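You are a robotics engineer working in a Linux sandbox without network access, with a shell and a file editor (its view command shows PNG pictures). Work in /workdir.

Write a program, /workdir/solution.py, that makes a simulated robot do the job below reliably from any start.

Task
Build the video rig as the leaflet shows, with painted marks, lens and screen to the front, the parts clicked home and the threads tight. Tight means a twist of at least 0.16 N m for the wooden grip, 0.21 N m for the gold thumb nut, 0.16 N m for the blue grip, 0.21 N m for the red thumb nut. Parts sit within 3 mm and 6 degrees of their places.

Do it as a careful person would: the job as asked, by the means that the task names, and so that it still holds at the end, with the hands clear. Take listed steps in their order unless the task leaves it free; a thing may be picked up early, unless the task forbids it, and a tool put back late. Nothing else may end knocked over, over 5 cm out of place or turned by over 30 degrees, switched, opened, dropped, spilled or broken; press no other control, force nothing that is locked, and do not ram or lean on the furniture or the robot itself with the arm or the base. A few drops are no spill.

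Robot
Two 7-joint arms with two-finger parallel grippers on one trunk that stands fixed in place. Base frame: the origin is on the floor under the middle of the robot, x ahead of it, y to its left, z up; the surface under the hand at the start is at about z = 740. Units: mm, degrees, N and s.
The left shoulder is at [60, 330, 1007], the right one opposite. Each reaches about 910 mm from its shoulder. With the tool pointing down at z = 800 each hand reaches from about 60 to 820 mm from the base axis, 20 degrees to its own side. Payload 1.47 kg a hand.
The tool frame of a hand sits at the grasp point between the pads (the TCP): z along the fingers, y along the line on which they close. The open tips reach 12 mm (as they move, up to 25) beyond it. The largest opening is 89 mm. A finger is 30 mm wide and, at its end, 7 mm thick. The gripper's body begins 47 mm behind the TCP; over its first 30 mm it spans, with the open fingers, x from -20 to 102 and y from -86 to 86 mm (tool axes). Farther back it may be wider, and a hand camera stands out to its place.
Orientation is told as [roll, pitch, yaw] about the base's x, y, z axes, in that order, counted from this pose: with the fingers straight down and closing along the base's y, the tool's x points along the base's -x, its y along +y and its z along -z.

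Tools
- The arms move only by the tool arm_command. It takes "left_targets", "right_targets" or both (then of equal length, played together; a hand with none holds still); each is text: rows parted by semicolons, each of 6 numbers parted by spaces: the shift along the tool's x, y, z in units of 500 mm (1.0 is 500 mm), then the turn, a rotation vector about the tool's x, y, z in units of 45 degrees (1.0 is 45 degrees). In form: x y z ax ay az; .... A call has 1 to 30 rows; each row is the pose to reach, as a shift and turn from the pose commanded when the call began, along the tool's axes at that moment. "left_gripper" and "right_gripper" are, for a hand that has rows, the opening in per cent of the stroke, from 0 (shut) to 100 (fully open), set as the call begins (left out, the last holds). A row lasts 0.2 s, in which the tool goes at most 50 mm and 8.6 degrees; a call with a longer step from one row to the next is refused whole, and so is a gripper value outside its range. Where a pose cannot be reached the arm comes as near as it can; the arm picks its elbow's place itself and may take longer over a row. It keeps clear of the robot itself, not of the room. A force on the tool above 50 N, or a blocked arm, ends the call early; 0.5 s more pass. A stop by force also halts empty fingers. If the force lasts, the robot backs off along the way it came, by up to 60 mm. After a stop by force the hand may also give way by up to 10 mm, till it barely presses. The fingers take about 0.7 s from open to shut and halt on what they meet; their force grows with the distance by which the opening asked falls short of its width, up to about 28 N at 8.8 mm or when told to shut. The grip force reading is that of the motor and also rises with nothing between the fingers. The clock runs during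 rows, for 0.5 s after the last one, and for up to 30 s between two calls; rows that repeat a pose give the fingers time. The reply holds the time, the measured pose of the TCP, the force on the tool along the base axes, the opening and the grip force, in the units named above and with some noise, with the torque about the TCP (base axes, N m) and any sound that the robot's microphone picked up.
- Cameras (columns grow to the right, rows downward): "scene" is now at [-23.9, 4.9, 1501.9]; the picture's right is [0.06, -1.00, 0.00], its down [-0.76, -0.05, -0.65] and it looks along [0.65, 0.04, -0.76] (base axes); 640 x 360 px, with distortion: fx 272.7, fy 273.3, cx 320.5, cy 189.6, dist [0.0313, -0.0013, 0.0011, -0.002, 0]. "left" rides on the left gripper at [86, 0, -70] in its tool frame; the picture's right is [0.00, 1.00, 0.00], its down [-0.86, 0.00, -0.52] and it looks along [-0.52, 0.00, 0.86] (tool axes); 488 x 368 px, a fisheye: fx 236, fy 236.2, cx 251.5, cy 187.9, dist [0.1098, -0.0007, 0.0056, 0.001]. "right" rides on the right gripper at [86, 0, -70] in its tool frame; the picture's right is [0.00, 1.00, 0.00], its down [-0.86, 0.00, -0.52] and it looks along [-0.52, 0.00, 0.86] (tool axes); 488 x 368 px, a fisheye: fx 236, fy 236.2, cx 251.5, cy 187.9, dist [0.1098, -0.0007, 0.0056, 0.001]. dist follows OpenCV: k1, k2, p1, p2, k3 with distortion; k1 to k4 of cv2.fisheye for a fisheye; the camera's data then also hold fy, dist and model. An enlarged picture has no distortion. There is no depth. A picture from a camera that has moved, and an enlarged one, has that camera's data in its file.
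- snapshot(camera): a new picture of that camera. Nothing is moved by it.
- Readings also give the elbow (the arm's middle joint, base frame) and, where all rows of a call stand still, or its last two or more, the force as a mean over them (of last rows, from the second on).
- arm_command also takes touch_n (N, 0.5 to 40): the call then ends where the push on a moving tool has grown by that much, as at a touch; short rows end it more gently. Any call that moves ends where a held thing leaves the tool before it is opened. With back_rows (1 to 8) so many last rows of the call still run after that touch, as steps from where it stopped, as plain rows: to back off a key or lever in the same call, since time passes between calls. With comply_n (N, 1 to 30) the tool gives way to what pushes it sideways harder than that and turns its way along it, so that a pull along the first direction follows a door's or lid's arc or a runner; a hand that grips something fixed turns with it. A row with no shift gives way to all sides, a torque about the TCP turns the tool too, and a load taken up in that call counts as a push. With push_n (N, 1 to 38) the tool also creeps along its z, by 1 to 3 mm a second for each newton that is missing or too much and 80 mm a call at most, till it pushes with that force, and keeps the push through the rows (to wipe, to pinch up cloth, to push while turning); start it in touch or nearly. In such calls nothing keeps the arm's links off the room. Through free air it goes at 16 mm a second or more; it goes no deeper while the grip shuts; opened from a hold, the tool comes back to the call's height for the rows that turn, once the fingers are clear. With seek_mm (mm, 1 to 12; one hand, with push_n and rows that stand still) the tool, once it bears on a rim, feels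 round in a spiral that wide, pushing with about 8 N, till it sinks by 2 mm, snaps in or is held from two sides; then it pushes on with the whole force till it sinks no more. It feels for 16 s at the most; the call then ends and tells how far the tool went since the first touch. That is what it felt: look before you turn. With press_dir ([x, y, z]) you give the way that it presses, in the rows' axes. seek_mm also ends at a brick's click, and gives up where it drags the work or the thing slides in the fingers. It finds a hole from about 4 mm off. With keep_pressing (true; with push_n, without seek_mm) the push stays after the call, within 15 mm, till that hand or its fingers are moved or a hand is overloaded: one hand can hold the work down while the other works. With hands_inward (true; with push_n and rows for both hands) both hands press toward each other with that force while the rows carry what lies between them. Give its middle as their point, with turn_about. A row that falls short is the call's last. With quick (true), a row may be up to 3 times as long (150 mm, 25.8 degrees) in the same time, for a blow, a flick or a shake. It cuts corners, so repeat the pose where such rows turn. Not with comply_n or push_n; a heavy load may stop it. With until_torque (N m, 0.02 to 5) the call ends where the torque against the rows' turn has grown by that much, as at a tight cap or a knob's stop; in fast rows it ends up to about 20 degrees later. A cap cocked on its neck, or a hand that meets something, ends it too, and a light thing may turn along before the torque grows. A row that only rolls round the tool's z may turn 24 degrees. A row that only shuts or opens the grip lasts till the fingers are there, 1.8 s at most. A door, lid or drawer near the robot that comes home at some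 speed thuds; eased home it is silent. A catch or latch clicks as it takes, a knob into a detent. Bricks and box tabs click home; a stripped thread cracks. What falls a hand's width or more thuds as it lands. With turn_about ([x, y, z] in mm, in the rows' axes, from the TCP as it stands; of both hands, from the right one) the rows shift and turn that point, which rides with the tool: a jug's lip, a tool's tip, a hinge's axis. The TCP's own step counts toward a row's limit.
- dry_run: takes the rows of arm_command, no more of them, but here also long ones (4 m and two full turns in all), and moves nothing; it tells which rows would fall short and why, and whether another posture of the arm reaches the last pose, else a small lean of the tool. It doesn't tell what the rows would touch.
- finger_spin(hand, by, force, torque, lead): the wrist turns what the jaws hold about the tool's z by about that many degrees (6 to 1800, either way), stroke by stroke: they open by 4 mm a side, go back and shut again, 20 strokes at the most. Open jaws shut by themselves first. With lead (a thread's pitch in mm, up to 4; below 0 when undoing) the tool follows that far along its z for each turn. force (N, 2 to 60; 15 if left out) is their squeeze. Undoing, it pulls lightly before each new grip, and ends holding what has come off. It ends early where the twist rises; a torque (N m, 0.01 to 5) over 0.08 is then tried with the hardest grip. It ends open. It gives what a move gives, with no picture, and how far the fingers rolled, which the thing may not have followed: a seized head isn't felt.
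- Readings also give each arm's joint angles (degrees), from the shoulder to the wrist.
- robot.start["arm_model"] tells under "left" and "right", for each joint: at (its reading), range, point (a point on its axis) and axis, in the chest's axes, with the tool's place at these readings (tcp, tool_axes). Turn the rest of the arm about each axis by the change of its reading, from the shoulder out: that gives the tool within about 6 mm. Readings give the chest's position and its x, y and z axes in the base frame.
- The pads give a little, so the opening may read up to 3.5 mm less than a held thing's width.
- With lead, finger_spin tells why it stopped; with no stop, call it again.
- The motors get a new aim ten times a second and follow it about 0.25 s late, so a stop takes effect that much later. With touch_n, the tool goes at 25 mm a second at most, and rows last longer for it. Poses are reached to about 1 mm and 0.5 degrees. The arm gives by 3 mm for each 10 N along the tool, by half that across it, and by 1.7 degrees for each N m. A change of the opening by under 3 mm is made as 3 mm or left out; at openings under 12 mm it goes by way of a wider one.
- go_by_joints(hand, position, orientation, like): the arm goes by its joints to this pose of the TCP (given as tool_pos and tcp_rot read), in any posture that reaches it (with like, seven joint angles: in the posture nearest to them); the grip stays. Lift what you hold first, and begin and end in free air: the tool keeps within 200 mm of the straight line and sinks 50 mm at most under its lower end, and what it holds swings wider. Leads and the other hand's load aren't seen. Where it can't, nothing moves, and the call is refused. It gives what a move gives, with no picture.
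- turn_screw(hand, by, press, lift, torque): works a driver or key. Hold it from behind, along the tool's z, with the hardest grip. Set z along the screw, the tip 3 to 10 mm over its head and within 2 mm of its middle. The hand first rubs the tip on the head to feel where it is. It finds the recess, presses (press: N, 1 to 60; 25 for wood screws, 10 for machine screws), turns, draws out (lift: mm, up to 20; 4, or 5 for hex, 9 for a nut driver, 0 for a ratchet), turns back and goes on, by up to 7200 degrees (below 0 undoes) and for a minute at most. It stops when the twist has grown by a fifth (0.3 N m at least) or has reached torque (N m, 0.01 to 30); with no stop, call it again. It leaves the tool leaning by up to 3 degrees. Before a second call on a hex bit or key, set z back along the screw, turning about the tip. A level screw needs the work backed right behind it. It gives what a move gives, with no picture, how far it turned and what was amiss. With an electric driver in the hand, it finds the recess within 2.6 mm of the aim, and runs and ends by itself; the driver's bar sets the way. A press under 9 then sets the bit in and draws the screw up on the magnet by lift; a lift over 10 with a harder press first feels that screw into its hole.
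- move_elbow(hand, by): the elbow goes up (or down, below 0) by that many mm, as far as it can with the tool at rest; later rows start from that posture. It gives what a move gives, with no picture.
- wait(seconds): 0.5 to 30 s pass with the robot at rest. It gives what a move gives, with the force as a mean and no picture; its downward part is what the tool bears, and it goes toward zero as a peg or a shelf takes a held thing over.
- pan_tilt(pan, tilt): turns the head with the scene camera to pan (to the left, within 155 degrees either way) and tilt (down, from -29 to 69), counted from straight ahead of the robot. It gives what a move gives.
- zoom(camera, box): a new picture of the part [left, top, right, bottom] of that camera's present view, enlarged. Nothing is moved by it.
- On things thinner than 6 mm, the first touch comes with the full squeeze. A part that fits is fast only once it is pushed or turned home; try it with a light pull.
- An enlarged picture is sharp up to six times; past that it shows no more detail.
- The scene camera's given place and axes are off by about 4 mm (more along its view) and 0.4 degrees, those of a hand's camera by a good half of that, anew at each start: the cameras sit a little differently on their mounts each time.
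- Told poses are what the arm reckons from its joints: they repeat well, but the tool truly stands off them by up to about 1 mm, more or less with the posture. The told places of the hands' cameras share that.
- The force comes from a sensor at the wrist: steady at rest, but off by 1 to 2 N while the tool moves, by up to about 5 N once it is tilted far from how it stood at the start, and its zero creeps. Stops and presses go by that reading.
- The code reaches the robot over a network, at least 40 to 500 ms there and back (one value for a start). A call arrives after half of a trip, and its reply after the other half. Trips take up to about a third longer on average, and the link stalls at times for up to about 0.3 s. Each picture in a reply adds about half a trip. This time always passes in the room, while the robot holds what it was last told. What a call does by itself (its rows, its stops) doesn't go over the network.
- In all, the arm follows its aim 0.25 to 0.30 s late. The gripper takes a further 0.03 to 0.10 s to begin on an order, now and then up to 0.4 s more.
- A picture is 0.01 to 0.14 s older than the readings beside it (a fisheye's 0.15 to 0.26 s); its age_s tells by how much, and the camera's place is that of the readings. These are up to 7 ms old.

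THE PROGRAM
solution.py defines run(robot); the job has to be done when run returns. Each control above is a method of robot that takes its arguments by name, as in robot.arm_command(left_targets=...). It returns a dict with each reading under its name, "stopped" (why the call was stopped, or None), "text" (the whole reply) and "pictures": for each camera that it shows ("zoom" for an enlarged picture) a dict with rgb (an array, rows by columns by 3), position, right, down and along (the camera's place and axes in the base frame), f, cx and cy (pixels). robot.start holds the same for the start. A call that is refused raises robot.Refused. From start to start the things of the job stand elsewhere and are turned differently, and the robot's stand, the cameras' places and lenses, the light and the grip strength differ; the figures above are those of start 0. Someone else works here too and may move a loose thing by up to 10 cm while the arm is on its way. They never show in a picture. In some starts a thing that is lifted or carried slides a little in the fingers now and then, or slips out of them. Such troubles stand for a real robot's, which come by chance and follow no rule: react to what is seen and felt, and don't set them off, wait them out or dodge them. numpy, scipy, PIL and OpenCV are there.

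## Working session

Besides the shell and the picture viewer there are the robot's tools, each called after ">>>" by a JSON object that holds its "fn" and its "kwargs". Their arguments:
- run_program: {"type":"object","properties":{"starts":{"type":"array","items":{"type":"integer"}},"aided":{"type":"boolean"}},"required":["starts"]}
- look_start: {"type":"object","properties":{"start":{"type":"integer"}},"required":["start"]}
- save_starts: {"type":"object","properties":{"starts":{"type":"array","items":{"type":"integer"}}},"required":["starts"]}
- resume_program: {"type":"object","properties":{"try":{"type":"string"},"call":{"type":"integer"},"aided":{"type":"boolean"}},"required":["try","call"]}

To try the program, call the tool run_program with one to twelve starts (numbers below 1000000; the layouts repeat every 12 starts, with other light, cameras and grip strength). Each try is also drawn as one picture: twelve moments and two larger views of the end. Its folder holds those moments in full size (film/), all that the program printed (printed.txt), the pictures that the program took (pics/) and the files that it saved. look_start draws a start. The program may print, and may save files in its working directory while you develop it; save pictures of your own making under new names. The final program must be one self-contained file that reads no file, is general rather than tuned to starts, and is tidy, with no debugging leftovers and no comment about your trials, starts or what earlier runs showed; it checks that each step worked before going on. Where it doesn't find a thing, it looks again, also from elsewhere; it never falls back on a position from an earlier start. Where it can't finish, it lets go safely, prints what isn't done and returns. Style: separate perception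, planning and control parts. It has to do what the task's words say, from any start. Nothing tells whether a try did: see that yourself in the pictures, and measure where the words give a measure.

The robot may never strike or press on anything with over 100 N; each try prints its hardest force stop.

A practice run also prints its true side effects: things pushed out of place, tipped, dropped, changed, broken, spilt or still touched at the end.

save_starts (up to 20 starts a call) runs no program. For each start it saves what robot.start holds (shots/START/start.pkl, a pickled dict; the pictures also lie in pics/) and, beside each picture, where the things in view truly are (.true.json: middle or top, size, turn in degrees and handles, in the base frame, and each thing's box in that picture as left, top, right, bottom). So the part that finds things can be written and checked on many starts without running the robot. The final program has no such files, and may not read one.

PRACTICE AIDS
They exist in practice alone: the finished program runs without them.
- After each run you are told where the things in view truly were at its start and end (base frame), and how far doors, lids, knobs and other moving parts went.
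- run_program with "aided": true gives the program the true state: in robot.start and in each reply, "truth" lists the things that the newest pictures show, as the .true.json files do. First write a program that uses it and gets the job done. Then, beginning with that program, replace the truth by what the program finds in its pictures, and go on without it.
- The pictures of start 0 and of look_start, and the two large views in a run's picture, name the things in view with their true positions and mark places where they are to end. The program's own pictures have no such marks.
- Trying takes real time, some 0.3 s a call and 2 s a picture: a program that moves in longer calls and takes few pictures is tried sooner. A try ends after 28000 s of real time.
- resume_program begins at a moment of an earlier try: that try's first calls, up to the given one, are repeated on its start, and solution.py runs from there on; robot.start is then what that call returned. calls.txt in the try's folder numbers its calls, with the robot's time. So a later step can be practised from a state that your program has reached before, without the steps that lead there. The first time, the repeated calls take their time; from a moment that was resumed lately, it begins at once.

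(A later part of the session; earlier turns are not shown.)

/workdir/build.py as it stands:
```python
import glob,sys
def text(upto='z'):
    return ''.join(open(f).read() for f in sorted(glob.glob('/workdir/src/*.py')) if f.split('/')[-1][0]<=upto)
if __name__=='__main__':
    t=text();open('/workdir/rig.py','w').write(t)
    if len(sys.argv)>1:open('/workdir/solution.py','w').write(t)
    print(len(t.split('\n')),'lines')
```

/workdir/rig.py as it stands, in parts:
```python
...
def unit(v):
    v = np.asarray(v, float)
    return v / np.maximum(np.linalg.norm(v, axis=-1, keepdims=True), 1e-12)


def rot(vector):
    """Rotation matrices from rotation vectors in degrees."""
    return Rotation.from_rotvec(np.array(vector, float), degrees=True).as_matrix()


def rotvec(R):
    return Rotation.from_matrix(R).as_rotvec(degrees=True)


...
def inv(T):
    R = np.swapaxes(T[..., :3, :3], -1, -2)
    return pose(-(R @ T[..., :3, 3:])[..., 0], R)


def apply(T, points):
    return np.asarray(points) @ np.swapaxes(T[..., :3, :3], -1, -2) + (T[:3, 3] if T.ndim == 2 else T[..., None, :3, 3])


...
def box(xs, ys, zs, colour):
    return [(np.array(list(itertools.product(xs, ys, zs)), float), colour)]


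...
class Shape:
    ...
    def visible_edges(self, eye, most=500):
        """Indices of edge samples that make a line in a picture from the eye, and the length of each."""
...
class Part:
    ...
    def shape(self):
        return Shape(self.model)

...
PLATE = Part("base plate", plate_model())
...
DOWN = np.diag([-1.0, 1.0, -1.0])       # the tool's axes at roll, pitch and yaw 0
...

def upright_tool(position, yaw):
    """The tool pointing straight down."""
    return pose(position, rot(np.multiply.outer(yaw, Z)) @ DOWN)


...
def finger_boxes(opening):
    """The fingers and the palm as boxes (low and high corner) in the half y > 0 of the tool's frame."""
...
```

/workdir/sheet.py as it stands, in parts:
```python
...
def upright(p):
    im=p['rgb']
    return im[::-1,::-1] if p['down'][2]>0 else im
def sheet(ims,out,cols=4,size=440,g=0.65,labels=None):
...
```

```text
truly, at the start (base frame, mm): rig base plate middle [690.0, 118.0, 760.0], turned -90.0 degrees; yellow filter middle [775.0, 468.0, 794.0], turned -90.0 degrees; purple filter middle [775.0, 358.0, 794.0], turned -90.0 degrees; lens hood middle [482.0, 388.0, 784.0], turned 77.0 degrees; top bar middle [438.0, 134.0, 757.0], turned -57.0 degrees; white diffuser middle [775.0, -257.0, 779.0], turned -90.0 degrees; release plate middle [595.0, 288.0, 758.0], turned -90.0 degrees; white camera middle [691.0, 354.0, 791.0], turned -74.0 degrees; orange battery middle [522.0, 487.0, 770.0], turned -82.0 degrees; memory card middle [535.0, 368.0, 764.0], turned -90.0 degrees; bubble level middle [364.0, 454.0, 751.0], turned -144.0 degrees; filter holder middle [659.0, 491.0, 774.0], turned 178.0 degrees; wooden grip middle [775.0, -52.0, 821.0], turned -90.0 degrees; gold thumb nut middle [630.0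, -47.0, 755.0], turned -90.0 degrees; blue grip middle [682.0, -52.0, 821.0], turned -178.0 degrees; red thumb nut middle [604.0, -122.0, 755.0], turned 84.0 degrees
truly, at the end (base frame, mm): rig base plate middle [690.0, 118.0, 760.0], turned -90.0 degrees; yellow filter middle [775.0, 468.0, 794.0], turned -90.0 degrees; purple filter middle [775.0, 358.0, 794.0], turned -90.0 degrees; lens hood middle [482.0, 388.0, 784.0], turned 77.0 degrees; top bar middle [438.0, 134.0, 757.0], turned -57.0 degrees; white diffuser middle [775.0, -257.0, 779.0], turned -90.0 degrees; release plate middle [595.0, 288.0, 758.0], turned -90.0 degrees; white camera middle [691.0, 354.0, 791.0], turned -74.0 degrees; orange battery middle [522.0, 487.0, 770.0], turned -82.0 degrees; memory card middle [535.0, 368.0, 764.0], turned -90.0 degrees; bubble level middle [364.0, 454.0, 751.0], turned -144.0 degrees; filter holder middle [659.0, 491.0, 774.0], turned 178.0 degrees; wooden grip middle [775.0, -52.0, 821.0], turned -90.0 degrees; gold thumb nut middle [630.0, -47.0, 755.0], turned -90.0 degrees; blue grip middle [682.0, -52.0, 821.0], turned -178.0 degrees; red thumb nut middle [604.0, -122.0, 755.0], turned 84.0 degrees
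left [-49.3, -20.1, -0.9, 121.8, -0.4, 78.2, 0.1] [-50.  10.   0. 100.   0.  70.  -0.] 3.6
right [-49.0, -20.2, -1.2, 121.9, -0.5, 78.1, 0.2] [-50.  10.   0. 100.   0.  70.  -0.] 7.7
left [5.7, -25.4, 0.8, 123.0, -0.9, 72.2, 6.7] [  6.  10.   0. 100.   0.  70.   6.] 16.0
left [32.0, -10.1, -25.5, 120.2, -11.3, 39.3, 12.7] [  4.  10.   0. 100.   0.  70.   5.] 19.2
left [25.7, 34.0, -1.5, 58.1, -5.0, 87.4, -95.3] [ 23.  10.   0. 100.   0.  70. -98.] 23.9
left [49.5, 31.6, -19.4, 69.8, -15.5, 78.8, 21.7] [ 27.  10.   0. 100.   0.  70.  14.] 31.6
left [21.8, -0.4, -15.5, 118.7, 31.5, 43.0, 41.9] [ 12.  10.   0. 100.   0.  70.  63.] 37.8
left [58.8, 30.1, -24.0, 77.0, -22.3, 78.1, 146.9] [ 29.  10.   0. 100.   0.  70. 134.] 45.2
left [-48.8, -20.1, -1.4, 121.7, -0.4, 78.3, 0.1] [-50.  10.   0. 100.   0.  70.  -0.] 53.5
right [6.0, -25.2, 0.4, 122.7, -1.0, 72.6, 6.5] [  6.  10.   0. 100.   0.  70.   6.] 56.5
right [33.6, -10.0, -27.0, 119.9, -11.8, 39.8, 12.8] [  4.  10.   0. 100.   0.  70.   5.] 60.4
right [67.7, 43.9, -30.4, 56.2, -6.1, 73.8, 132.0] [ 43.  10.   0. 100.   0.  70. 129.] 65.2
right [35.9, 38.0, -0.6, 56.2, 1.9, 71.1, 26.3] [ 36.  10.   0. 100.   0.  70.  27.] 72.5
right [4.2, 18.5, 24.0, 99.5, 28.0, 40.8, -106.5] [ 31.  10.   0. 100.   0.  70. -89.] 80.8
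right [44.7, 30.0, 1.4, 72.2, -17.2, 63.9, -128.4] [  41.   10.    0.  100.    0.   70. -137.] 87.0
right [-49.5, -20.0, -0.9, 121.8, 0.0, 78.2, -0.3] [-50.  10.   0. 100.   0.  70.  -0.] 95.0

start 22: the program ran to its end; ended at 76 s after 56 calls; force stops 0; side effects: none; picture: runs/012_start22/film.png
truly, at the start (base frame, mm): rig base plate middle [695.0, 30.0, 760.0], turned -90.0 degrees; yellow filter middle [780.0, 380.0, 794.0], turned -90.0 degrees; purple filter middle [780.0, 270.0, 794.0], turned -90.0 degrees; lens hood middle [607.0, 419.0, 788.0], turned -91.0 degrees; top bar middle [426.0, 115.0, 751.0], turned 103.0 degrees; white diffuser middle [780.0, -345.0, 779.0], turned -90.0 degrees; release plate middle [600.0, 200.0, 758.0], turned -90.0 degrees; white camera middle [670.0, 255.0, 791.0], turned -90.0 degrees; orange battery middle [582.0, 302.0, 755.0], turned -104.0 degrees; memory card middle [540.0, 280.0, 764.0], turned -90.0 degrees; bubble level middle [370.0, 382.0, 751.0], turned 39.0 degrees; filter holder middle [715.0, 425.0, 774.0], turned 120.0 degrees; wooden grip middle [780.0, -140.0, 821.0], turned -90.0 degrees; gold thumb nut middle [635.0, -135.0, 755.0], turned -90.0 degrees; blue grip middle [705.0, -140.0, 821.0], turned -90.0 degrees; red thumb nut middle [589.0, -162.0, 755.0], turned -159.0 degrees
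truly, at the end (base frame, mm): rig base plate middle [695.0, 30.0, 760.0], turned -90.0 degrees; yellow filter middle [780.0, 380.0, 794.0], turned -90.0 degrees; purple filter middle [780.0, 270.0, 794.0], turned -90.0 degrees; lens hood middle [607.0, 419.0, 788.0], turned -91.0 degrees; top bar middle [426.0, 115.0, 751.0], turned 103.0 degrees; white diffuser middle [780.0, -345.0, 779.0], turned -90.0 degrees; release plate middle [600.0, 200.0, 758.0], turned -90.0 degrees; white camera middle [670.0, 255.0, 791.0], turned -90.0 degrees; orange battery middle [582.0, 302.0, 755.0], turned -104.0 degrees; memory card middle [540.0, 280.0, 764.0], turned -90.0 degrees; bubble level middle [370.0, 382.0, 751.0], turned 39.0 degrees; filter holder middle [715.0, 425.0, 774.0], turned 120.0 degrees; wooden grip middle [780.0, -140.0, 821.0], turned -90.0 degrees; gold thumb nut middle [635.0, -135.0, 755.0], turned -90.0 degrees; blue grip middle [705.0, -140.0, 821.0], turned -90.0 degrees; red thumb nut middle [589.0, -162.0, 755.0], turned -159.0 degrees
left [-48.5, -19.8, -1.6, 121.5, -0.5, 78.6, 0.3] [-50.  10.   0. 100.   0.  70.  -0.] 3.9
right [-49.0, -19.8, -1.3, 121.6, -0.1, 78.3, -0.4] [-50.  10.   0. 100.   0.  70.  -0.] 7.5
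left [6.0, -25.2, 0.6, 122.8, -1.1, 72.6, 6.8] [  6.  10.   0. 100.   0.  70.   6.] 12.9
left [28.8, -9.5, -22.5, 119.8, -10.2, 39.6, 11.8] [  4.  10.   0. 100.   0.  70.   5.] 15.0
left [31.2, 34.5, -1.1, 58.4, -4.2, 82.1, -99.8] [  29.   10.    0.  100.    0.   70. -102.] 18.8
left [57.6, 32.1, -20.5, 71.6, -17.6, 72.6, 20.8] [ 34.  10.   0. 100.   0.  70.  12.] 25.5
left [-2.5, 17.5, 15.8, 93.7, 23.0, 57.3, 45.8] [ 19.  10.   0. 100.   0.  70.  60.] 31.0
left [56.3, 27.9, -15.2, 78.1, -25.1, 72.2, 144.6] [ 35.  10.   0. 100.   0.  70. 131.] 37.2
left [-49.0, -20.0, -1.3, 121.6, -0.4, 78.4, -0.1] [-50.  10.   0. 100.   0.  70.  -0.] 44.2
right [6.0, -25.3, 0.5, 122.9, -0.9, 72.4, 6.7] [  6.  10.   0. 100.   0.  70.   6.] 46.2
right [31.7, -10.0, -25.3, 120.1, -11.0, 39.5, 12.1] [  4.  10.   0. 100.   0.  70.   5.] 48.4
right [31.4, 32.6, -3.8, 62.9, 3.5, 75.4, 109.3] [ 29.  10.   0. 100.   0.  70. 111.] 51.9
right [50.9, 25.4, -4.7, 82.3, -30.2, 62.8, 24.2] [ 38.  10.   0. 100.   0.  70.   8.] 57.8
right [0.1, 35.6, 23.0, 66.8, 15.3, 72.7, -86.0] [ 24.  10.   0. 100.   0.  70. -79.] 64.2
right [43.8, 33.3, 0.6, 65.3, -21.5, 76.1, -120.3] [  37.   10.    0.  100.    0.   70. -131.] 69.3
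right [-48.5, -20.1, -1.8, 121.7, -0.3, 78.3, 0.1] [-50.  10.   0. 100.   0.  70.  -0.] 75.9

start 23: the program ran to its end; ended at 81 s after 56 calls; force stops 0; side effects: none; picture: runs/012_start23/film.png
truly, at the start (base frame, mm): rig base plate middle [695.0, 30.0, 760.0], turned -90.0 degrees; yellow filter middle [780.0, 380.0, 794.0], turned -90.0 degrees; purple filter middle [780.0, 270.0, 794.0], turned -90.0 degrees; lens hood middle [482.0, 367.0, 786.0], turned 151.0 degrees; top bar middle [525.0, 30.0, 759.0], turned -90.0 degrees; white diffuser middle [780.0, -345.0, 779.0], turned -90.0 degrees; release plate middle [600.0, 200.0, 758.0], turned -90.0 degrees; white camera middle [670.0, 255.0, 791.0], turned -90.0 degrees; orange battery middle [573.0, 310.0, 755.0], turned 37.0 degrees; memory card middle [540.0, 280.0, 764.0], turned -90.0 degrees; bubble level middle [600.0, 408.0, 759.0], turned -134.0 degrees; filter holder middle [696.0, 436.0, 774.0], turned 110.0 degrees; wooden grip middle [780.0, -140.0, 821.0], turned -90.0 degrees; gold thumb nut middle [635.0, -135.0, 755.0], turned -90.0 degrees; blue grip middle [694.0, -165.0, 763.0], turned 94.0 degrees; red thumb nut middle [514.0, -248.0, 755.0], turned -158.0 degrees
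truly, at the end (base frame, mm): rig base plate middle [695.0, 30.0, 760.0], turned -90.0 degrees; yellow filter middle [780.0, 380.0, 794.0], turned -90.0 degrees; purple filter middle [780.0, 270.0, 794.0], turned -90.0 degrees; lens hood middle [482.0, 367.0, 786.0], turned 151.0 degrees; top bar middle [525.0, 30.0, 759.0], turned -90.0 degrees; white diffuser middle [780.0, -345.0, 779.0], turned -90.0 degrees; release plate middle [600.0, 200.0, 758.0], turned -90.0 degrees; white camera middle [670.0, 255.0, 791.0], turned -90.0 degrees; orange battery middle [573.0, 310.0, 755.0], turned 37.0 degrees; memory card middle [540.0, 280.0, 764.0], turned -90.0 degrees; bubble level middle [600.0, 408.0, 759.0], turned -134.0 degrees; filter holder middle [696.0, 436.0, 774.0], turned 110.0 degrees; wooden grip middle [780.0, -140.0, 821.0], turned -90.0 degrees; gold thumb nut middle [635.0, -135.0, 755.0], turned -90.0 degrees; blue grip middle [694.0, -165.0, 763.0], turned 94.0 degrees; red thumb nut middle [514.0, -248.0, 755.0], turned -158.0 degrees
left [-47.8, -20.2, -2.1, 121.8, -0.7, 78.1, 0.2] [-50.  10.   0. 100.   0.  70.  -0.] 3.9
right [-48.9, -19.9, -1.4, 121.6, -0.3, 78.5, 0.0] [-50.  10.   0. 100.   0.  70.  -0.] 7.5
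left [5.7, -25.4, 0.5, 123.0, -0.9, 72.3, 6.6] [  6.  10.   0. 100.   0.  70.   6.] 13.8
left [32.6, -9.8, -26.2, 119.7, -11.1, 40.1, 12.2] [  4.  10.   0. 100.   0.  70.   5.] 16.0
left [30.3, 34.3, 0.3, 58.6, -4.6, 82.0, -99.7] [  29.   10.    0.  100.    0.   70. -102.] 20.8
left [58.9, 32.1, -22.5, 72.0, -16.6, 72.0, 20.5] [ 34.  10.   0. 100.   0.  70.  12.] 27.5
left [-2.4, 17.7, 15.7, 93.4, 23.1, 57.8, 46.0] [ 19.  10.   0. 100.   0.  70.  60.] 33.1
left [56.5, 27.9, -15.5, 78.2, -25.0, 72.0, 144.4] [ 35.  10.   0. 100.   0.  70. 131.] 39.4
left [-49.3, -20.2, -0.9, 121.8, -0.3, 78.2, -0.1] [-50.  10.   0. 100.   0.  70.  -0.] 46.6
right [5.9, -25.3, 0.4, 122.9, -0.9, 72.5, 6.6] [  6.  10.   0. 100.   0.  70.   6.] 49.5
right [33.5, -10.1, -27.0, 120.1, -11.4, 39.5, 12.5] [  4.  10.   0. 100.   0.  70.   5.] 52.6
right [32.2, 32.5, -4.8, 63.0, 3.8, 75.3, 109.1] [ 29.  10.   0. 100.   0.  70. 111.] 56.3
right [52.0, 25.4, -6.1, 82.4, -29.5, 62.6, 24.0] [ 38.  10.   0. 100.   0.  70.   8.] 62.5
right [0.5, 35.4, 22.2, 67.1, 16.0, 72.5, -86.4] [ 24.  10.   0. 100.   0.  70. -79.] 69.1
right [43.6, 32.6, 0.7, 66.6, -21.5, 75.2, -120.1] [  37.   10.    0.  100.    0.   70. -131.] 74.5
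right [-48.7, -20.0, -1.4, 121.7, -0.5, 78.3, 0.0] [-50.  10.   0. 100.   0.  70.  -0.] 81.4
```

```bash
cd /workdir
python3 -c "
import pickle,sheet
S=pickle.load(open('runs/012_start20/data.pkl','rb'))['shots']
print([(p['rgb'].shape[:2],round(p['f'])) for p in S])
sheet.sheet([sheet.upright(p) for p in S[1:]],'v/a.png',size=320,cols=6,g=.8)
"
```

```text
[((360, 640), 311), ((358, 640), 1256), ((358, 640), 1254), ((358, 640), 1218), ((358, 640), 1218), ((358, 640), 1235), ((358, 640), 1235), ((488, 488), 474), ((488, 488), 474), ((488, 488), 474), ((488, 488), 474), ((488, 488), 443), ((488, 488), 443), ((488, 488), 443), ((488, 488), 443), ((488, 488), 474), ((488, 488), 474), ((488, 488), 474), ((488, 488), 474), ((488, 488), 443), ((488, 488), 443), ((488, 488), 443), ((488, 488), 443)]
```

View /workdir/v/a.png

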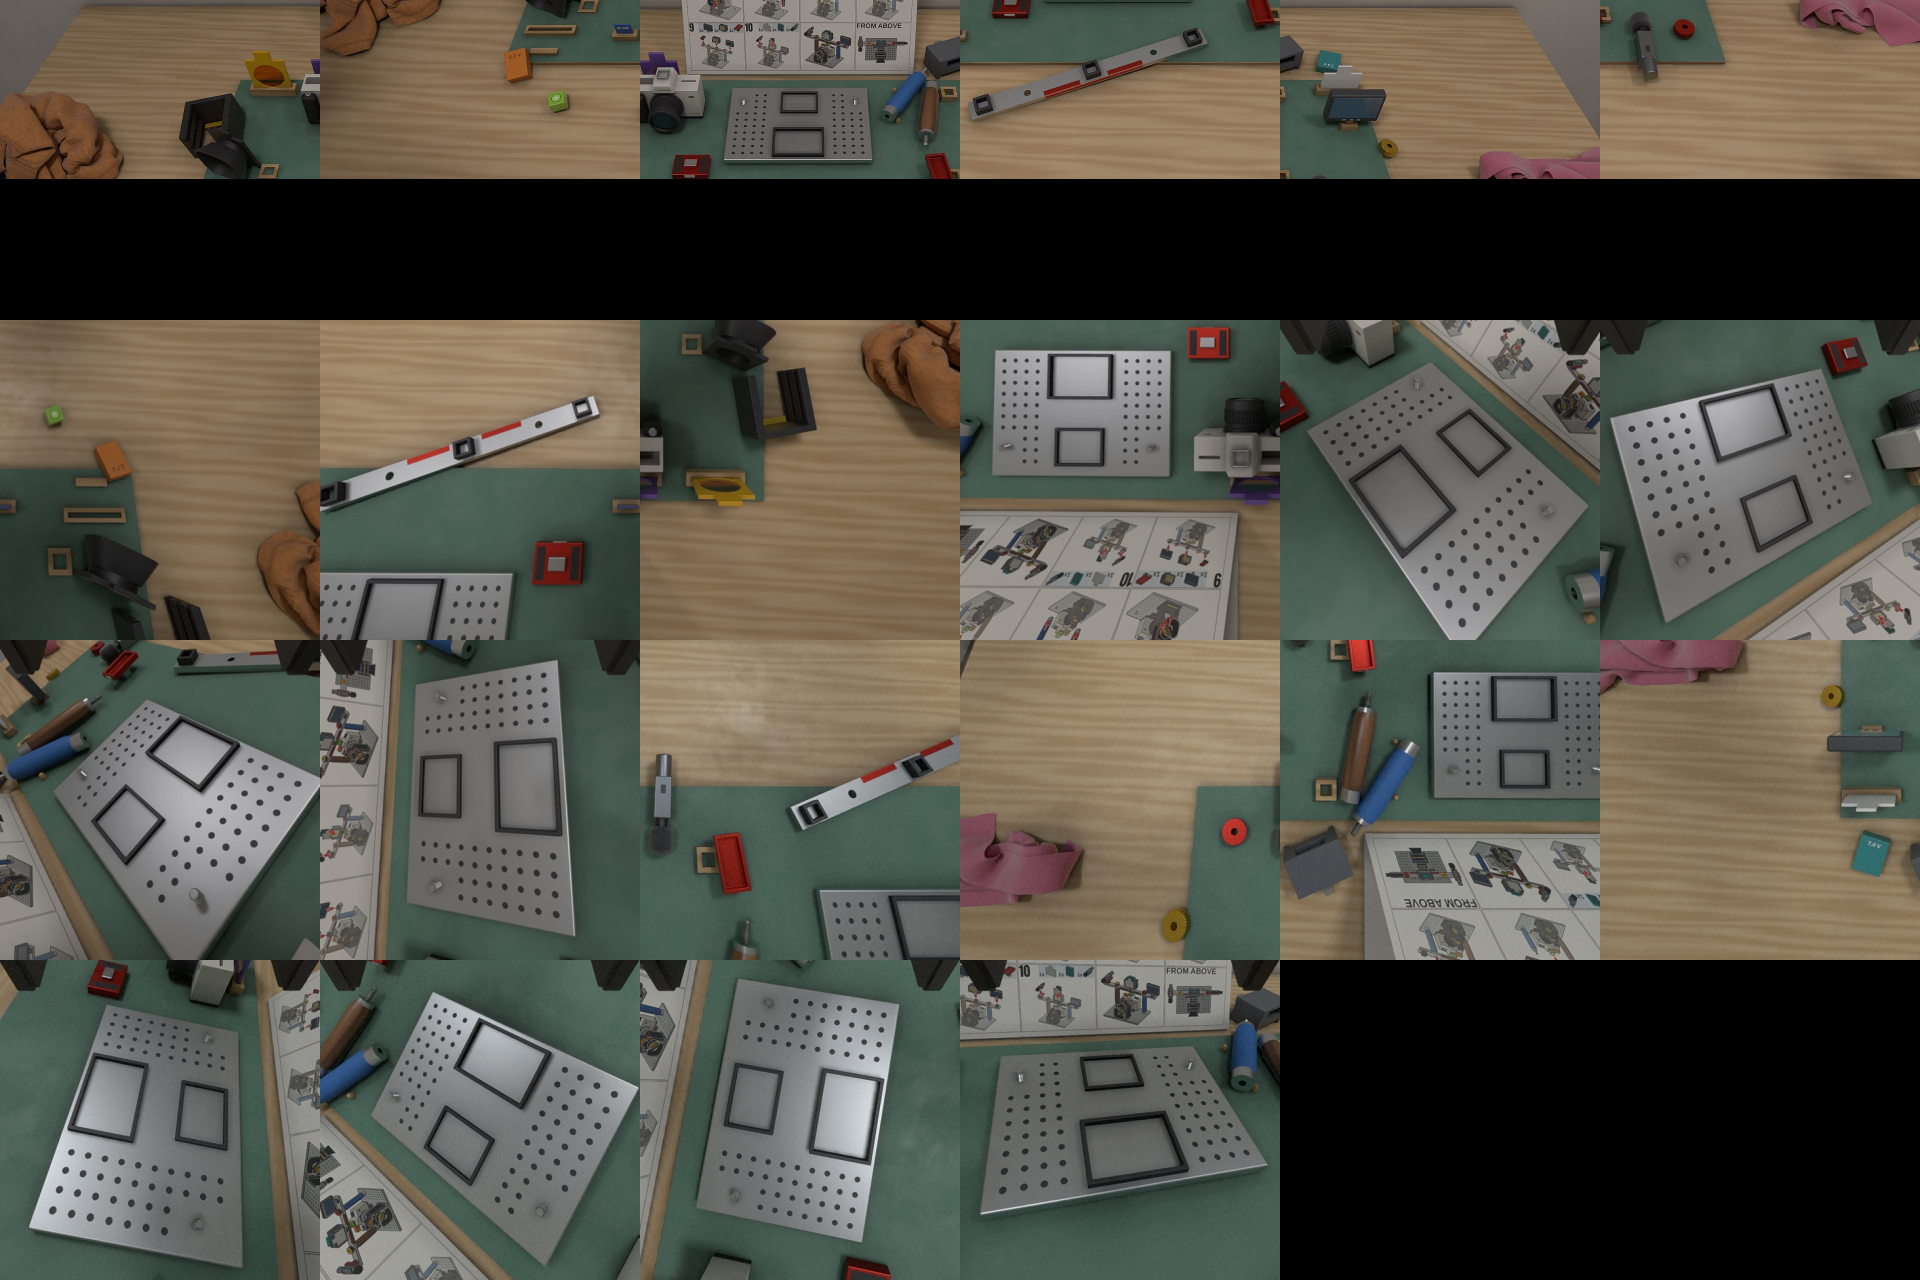

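```bash
cd /workdir; cat > src/d_perception.py <<'EOF'


# ======================================================================================================
# Perception: pictures, and fitting models to their edges
# ======================================================================================================

def corners(boxes):
    """The eight corners of each box."""
    pick = np.array(list(itertools.product((0, 1), repeat=3)))
    return boxes[:, pick, np.arange(3)]


class Picture:
    """An enlarged picture, with the convex bodies of the robot that may stand in its way."""

    def __init__(self, shot, camera, mount, robot_bodies):
        axes = Rotation.from_matrix(np.c_[shot["right"], shot["down"], shot["along"]]).as_matrix()
        self.camera, self.rgb, self.f, self.centre = camera, shot["rgb"], shot["f"], np.array([shot["cx"], shot["cy"]])
        self.size = np.array(self.rgb.shape[1::-1])
        self.told = pose(shot["position"], axes)
        self.pose = self.told @ mount
        self.free = ~self.outline(robot_bodies, 1.5)

    @property
    def eye(self):
        return self.pose[:3, 3]

    def project(self, points):
        """The pixel of each point, and the size of a pixel there."""
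        q = (points - self.eye) @ self.pose[:3, :3]
        depth = np.maximum(q[..., 2], 5.0)
        return q[..., :2] / depth[..., None] * self.f + self.centre, depth / self.f

    def inside(self, pixels, border=0):
        return ((pixels >= border) & (pixels <= self.size - 1 - border)).all(-1)

    def shows(self, points, border=3):
        pixels = self.project(points)[0]
        at = np.clip(np.round(pixels), 0, self.size - 1).astype(int)
        return self.inside(pixels, border) & self.free[at[..., 1], at[..., 0]]

    def outline(self, bodies, margin=0.0):
        """The mask of convex bodies given by their corners."""
        mask = np.zeros(self.rgb.shape[:2], np.uint8)
        for points in bodies:
            pixels, grain = self.project(points)
            if grain.max() * self.f > 10:
                hull = cv2.convexHull(np.round(np.clip(pixels, -2e4, 2e4)).astype(np.int32))
                cv2.fillConvexPoly(mask, hull, 1)
                cv2.polylines(mask, [hull], True, 1, int(min(2 * margin / grain.mean(), 20)) + 1)
        return mask > 0

    @cached_property
    def smooth(self):
        return cv2.GaussianBlur(np.sqrt(self.rgb.astype(np.float32)), (0, 0), 0.8)

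    def nearest_edges(self, pixels, normals, reach):
        """The offset along each normal to the likeliest edge within reach, and that edge's strength (0 to 1)."""
        steps = np.arange(-reach - 2, reach + 3, dtype=float)
        tangents = normals[:, ::-1] * [-1, 1]
        profile = 0
        for aside in (-1.5, 0, 1.5):
            grid = (pixels[:, None] + steps[:, None] * normals[:, None] + aside * tangents[:, None]).astype(np.float32)
            profile = profile + cv2.remap(self.smooth, grid, None, cv2.INTER_LINEAR, borderMode=cv2.BORDER_REPLICATE) / 3
        slope = np.linalg.norm(profile[:, 2:] - profile[:, :-2], axis=2)
        steps, middle = steps[2:-2], slope[:, 1:-1]
        peaks = (middle >= slope[:, 2:]) & (middle > slope[:, :-2])
        merit = peaks * np.minimum(middle, 1.5) * np.exp(-0.5 * (steps / (0.6 * reach)) ** 2)
        i, j = np.arange(len(pixels)), merit.argmax(1)
        a, b, c = slope[i, j], slope[i, j + 1], slope[i, j + 2]
        offsets = steps[j] + np.clip(0.5 * (a - c) / np.minimum(a - 2 * b + c, -1e-6), -1, 1)
        return offsets, np.clip((b - 0.2) / 0.5, 0, 1) * (merit.max(1) > 0)


@dataclass(eq=False)
class Thing:
    part: Part
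    pose: np.ndarray

    @property
    def middle(self):
        return apply(self.pose, self.part.shape.middle)

    @property
    def skin(self):
        return apply(self.pose, self.part.shape.skin)

    @property
    def bodies(self):
        shape = self.part.shape
        return [apply(self.pose, v) for v, _ in shape.pieces[:shape.solids]]

    def hides(self, points, eye):
        back = inv(self.pose)
        return self.part.shape.hides(apply(back, points), apply(back, eye))


def unhidden(points, eye, things):
    seen = np.ones(len(points), bool)
    if len(points):
        middle = points.mean(0)
        ray, spread = unit(eye - middle), np.linalg.norm(points - middle, axis=1).max()
        for thing in things:
            offset, room = thing.middle - middle, spread + thing.part.shape.radius
            if offset @ ray > -room and np.linalg.norm(np.cross(offset, ray)) < room:
                seen[seen] = ~thing.hides(points[seen], eye)
    return seen


class Guess:
    """Things that move as one, with how far off they may be: three shifts and three turns in the given frame."""

    def __init__(self, things, spread, frame=None):
        self.things = [Thing(thing.part, thing.pose) for thing in things]
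        self.spread = np.array(spread, float)
        self.frame = pose(things[0].middle) if frame is None else frame
        self.moved = np.zeros(6)
        self.doubt = self.spread        # what is left of the spread after a fit
        self.support = 0.0              # the share of its lines that the pictures show
        self.seen = 0.0                 # the length of its lines that were in view

    @property
    def pose(self):
        return self.things[0].pose

    def motion(self, steps):
        return self.frame @ pose(steps[..., :3], rot(steps[..., 3:])) @ inv(self.frame)

    def move(self, step):
        self.moved = self.moved + step
        for thing in self.things:
            thing.pose = self.motion(step) @ thing.pose


def levers(frame, points, normals):
    """How far shifts and turns of a frame move points along normals."""
    return np.c_[normals @ frame[:3, :3], np.radians(np.cross(points - frame[:3, 3], normals)) @ frame[:3, :3]]


def model_lines(thing, picture, others):
    """The points, directions and lengths of the lines that a thing should show in a picture."""
    shape = thing.part.shape
    pixel, grain = picture.project(thing.middle)
    if not picture.inside(pixel, -1.3 * shape.radius / grain):
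        return np.zeros((0, 3)), np.zeros((0, 3)), np.zeros(0)
    index, lengths = shape.visible_edges(apply(inv(thing.pose), picture.eye), 900 if shape.radius > 100 else 400)
    points, along = apply(thing.pose, shape.edge_points[index]), shape.edge_along[index] @ thing.pose[:3, :3].T
    keep = picture.shows(points)
    keep[keep] = unhidden(points[keep], picture.eye, others)
    lengths = lengths * np.linalg.norm(np.cross(unit(points - picture.eye), along), axis=1)
    return points[keep], along[keep], lengths[keep]


def fit_edges(guesses, pictures, others=(), reaches=(3, 2, 1.3, 0.8), sway=None, mounts=None):
    """Moves the guesses till their lines lie on the pictures' edges.

    Each picture may sway by so many mm. With mounts (camera: pose), these errors of the cameras are fitted, too.
    """
    cameras = list(mounts or ())
    sway = [0.4] * len(pictures) if sway is None else sway
    spread = np.concatenate([g.spread for g in guesses] + [[3, 3, 3, 0.4, 0.4, 0.4]] * len(cameras) + [np.repeat(sway, 2)])
    first_camera, first_sway = 6 * len(guesses), 6 * len(guesses) + 6 * len(cameras)
    total = np.concatenate([g.moved for g in guesses] + [np.zeros(len(spread) - first_camera)])
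    things = [thing for guess in guesses for thing in guess.things]
    lines = {}
    for turn, reach in enumerate(reaches):
        rows, misses, weights, owners, lengths, strengths, grains = [], [], [], [], [], [], []
        for (g, guess), (p, picture) in itertools.product(enumerate(guesses), enumerate(pictures)):
            for thing in guess.things:
                if turn % 2 == 0:
                    points, along, length = model_lines(thing, picture, [t for t in things if t is not thing] + list(others))
                    lines[thing, p] = apply(inv(thing.pose), points), along @ thing.pose[:3, :3], length
                points, along, length = lines[thing, p]
                if not len(points):
                    continue
                points, along = apply(thing.pose, points), along @ thing.pose[:3, :3].T
                normals = unit(np.cross(points - picture.eye, along))
                flat = normals @ picture.pose[:3, :2]
                pixels, grain = picture.project(points)
                own_sway = slice(first_sway + 2 * p, first_sway + 2 * p + 2)
                offsets, strength = picture.nearest_edges(pixels + total[own_sway] / grain[:, None], unit(flat),
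                                                          max(2, int(np.ceil(reach / grain.mean()))))
                row = np.zeros((len(points), len(spread)))
                row[:, 6 * g:6 * g + 6], row[:, own_sway] = levers(guess.frame, points, normals), flat
                if mounts:
                    c = first_camera + 6 * cameras.index(picture.camera)
                    row[:, c:c + 6] = -levers(picture.pose, points, normals)
                for store, value in ((rows, row), (misses, offsets * grain * np.linalg.norm(flat, axis=1)),
                                     (weights, strength * length / 10 / (0.22 + 0.25 * grain) ** 2), (grains, grain),
                                     (owners, np.full(len(points), g)), (lengths, length), (strengths, strength)):
                    store.append(value)
        if not rows:
            return
        rows, misses, weights, owners, lengths, strengths, grains = map(
            np.concatenate, (rows, misses, weights, owners, lengths, strengths, grains))
        step = np.zeros(len(spread))
        for _ in range(6):
            robust = weights / (1 + ((misses - rows @ step) / np.maximum(0.35 * reach, 0.4 * grains)) ** 2)
            normal = (rows.T * robust) @ rows + np.diag(spread ** -2.0)
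            step = np.linalg.solve(normal, rows.T @ (robust * misses) - total / spread ** 2)
        total += step
        doubt = np.sqrt(np.diag(np.linalg.inv(normal)))
        close = np.abs(misses - rows @ step) < 0.4 + 0.5 * grains
        for g, guess in enumerate(guesses):
            guess.move(step[6 * g:6 * g + 6])
            guess.doubt, guess.seen = doubt[6 * g:6 * g + 6], lengths[owners == g].sum()
            guess.support = (lengths * strengths * close)[owners == g].sum() / max(guess.seen, 1e-6)
        for c, camera in enumerate(cameras):
            change = step[first_camera + 6 * c:first_camera + 6 * c + 6]
            mounts[camera] = mounts[camera] @ pose(change[:3], rot(change[3:]))
        for picture in pictures if mounts else ():
            picture.pose = picture.told @ mounts[picture.camera]
EOF
cat > dd.py <<'EOF'
from rig import *
import pickle,sheet,time,sys
np.set_printoptions(precision=2,suppress=True,linewidth=190)
def tool(l,h):return pose(l[h+'_tool_pos'],Rotation.from_euler('xyz',l[h+'_tcp_rot'],degrees=True).as_matrix()@DOWN)
def own(l,h):
    b=finger_boxes(l[h+'_gripper_width']);b[:,0,2]=np.maximum(b[:,0,2],-85);c=corners(b);return list(apply(tool(l,h),np.vstack([c,c*[1,-1,1]])))
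def load(s):
    d=pickle.load(open(f'/workdir/runs/012_start{s}/data.pkl','rb'));P=[]
    for x in d['shots'][1:]:
        p=Picture(x,x['cam'],np.eye(4),own(x['last'],x['cam']) if x['cam']!='scene' else []);p.tag=x['tag'];P.append(p)
    return P,{t['name']:t for t in d['truth']}
def draw(p,things,col=(255,0,255),im=None):
    im=p.rgb.copy() if im is None else im
    for t in things:
        pts=model_lines(t,p,[o for o in things if o is not t])[0]
        for a in np.round(p.project(pts)[0]).astype(int):im[a[1],a[0]]=col
    return im
def crop(p,t,things,size=300,pad=1.25):
    u,g=p.project(t.middle);r=t.part.shape.radius/g*pad+4;k=size/2/r
    M=np.array([[k,0,size/2-k*u[0]],[0,k,size/2-k*u[1]]]);im=cv2.warpAffine(p.rgb,M,(size,size),flags=cv2.INTER_CUBIC);im=(255*(im/255.)**.65).astype(np.uint8)
    for x in things:
        for a in np.round(p.project(model_lines(x,p,[o for o in things if o is not x])[0])[0]*k+M[:,2]).astype(int):
            if 0<=a.min() and a.max()<size:im[a[1],a[0]]=(255,0,255)
    return im[::-1,::-1] if p.pose[2,1]>0 else im
EOF
python3 build.py; cat > t1.py <<'EOF'
from dd import *
for s in range(12,24):
    P,T=load(s);c=T['rig base plate']['centre'];t=time.time()
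    g=Guess([Thing(PLATE,pose([c[0]+1,c[1]-1,748]))],[5,5,3,.1,.1,1]);m={k:np.eye(4) for k in('left','right','scene')}
    Q=[p for p in P if p.tag=='plate' or p.camera=='scene']
    fit_edges([g],Q,reaches=(7,7,5,4,3,2,1.3,1,.8),mounts=m,sway=[.3]*len(Q))
    print(s,g.pose[:3,3]-[c[0],c[1],748],rotvec(g.pose[:3,:3]),g.doubt[:3],'%.2f'%g.support,*[v[:3,3].round(1) for v in m.values()],'%.1f'%(time.time()-t))
    pickle.dump(m,open(f'v/mounts{s}.pkl','wb'))
sheet.sheet([draw(p,g.things) for p in Q[6:9]],'v/a.png',size=600,cols=3,g=1)
EOF
python3 t1.py
```

```text
773 lines
12 [-0.04 -0.03  0.97] [ 0.04  0.5  -0.31] [0.11 0.08 0.25] 0.82 [ 2.8 -1.5  0.5] [ 0.2 -0.2 -7.9] [-3.1  3.2 -9.8] 0.4
13 [0.12 0.06 0.74] [-0.06  0.34 -0.04] [0.11 0.08 0.25] 0.80 [ 1.2  1.6 -2.7] [ 2.3 -3.1 -5. ] [ 0.1 -1.2 -1.3] 0.3
14 [-1.47  0.15  0.95] [ 0.06  0.34 -0.11] [0.11 0.09 0.26] 0.79 [-1.6 -0.2  5.2] [-1.3  1.9 -6.7] [-0.8 -1.4 -3.8] 0.3
15 [ 0.65 -0.07  0.83] [-0.06  0.36  0.32] [0.1  0.09 0.25] 0.75 [-0.5 -2.   0.4] [ 1.7 -0.2 -2.5] [ 3.3 -8.8 -7. ] 0.3
16 [ 0.38 -0.98  0.92] [-0.23  0.48  0.31] [0.1  0.08 0.26] 0.82 [ 1.7 -1.3 -2.3] [-1.4 -2.1 -3.2] [  0.1   8.4 -10.3] 0.3
17 [-0.59  0.23  1.51] [ 0.03  0.44 -0.02] [0.11 0.08 0.26] 0.82 [ 1.5 -1.  -4. ] [ 1.2  0.9 -7.6] [-0.   6.2 -7.9] 0.3
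18 [0.19 0.21 1.41] [ 0.07  0.36 -0.12] [0.11 0.08 0.26] 0.82 [-0.2 -1.2 -9.7] [-1.1  2.1 -3. ] [-2.5 -6.   5.4] 0.3
19 [-0.13  0.25  0.74] [0.01 0.35 0.02] [0.11 0.08 0.26] 0.81 [-0.2 -1.1 -2.6] [ 1.9  2.2 -7.3] [0.6 4.4 1.3] 0.4
20 [ 0.79 -0.26  0.28] [-0.03  0.35 -0.03] [0.1  0.08 0.26] 0.82 [0.6 0.9 0.1] [ 0.8  0.3 -2.9] [ 0.  -0.5 -4.1] 0.3
21 [-0.31 -0.52  1.56] [ 0.09  0.29 -0.13] [0.11 0.09 0.28] 0.74 [ 0.  -1.6  1.8] [ 0.2 -0.2 -8.5] [  4.1 -19.5   1.7] 0.3
22 [0.29 0.51 2.55] [ 0.17  0.36 -0.21] [0.11 0.08 0.26] 0.81 [-0.7  0.4 -2. ] [ 0.6  1.6 -2.6] [ 0.  -1.2 -1.3] 0.3
23 [0.43 0.71 1.  ] [ 0.11  0.55 -0.06] [0.1  0.08 0.26] 0.80 [ 1.6  0.5 -0.2] [ 2.6  0.7 -0.4] [ 2.4  1.  -4.8] 0.3
```

```bash
cd /workdir; ls; wc -l src/*.py
```

```text
__pycache__
build.py
data1.py
dcal.py
dd.py
dev0.py
dkin.py
dmodel.py
fit1.py
fit2.py
fits.txt
kin0.py
mosaic.py
pics
rectg.py
rig.py
runs
s2.pkl
s5.pkl
sheet.py
shots
solution.py
src
start0
t1.py
tile.py
v
  266 src/a_common.py
  231 src/b_parts.py
   63 src/c_robot.py
  212 src/d_perception.py
  772 total
```

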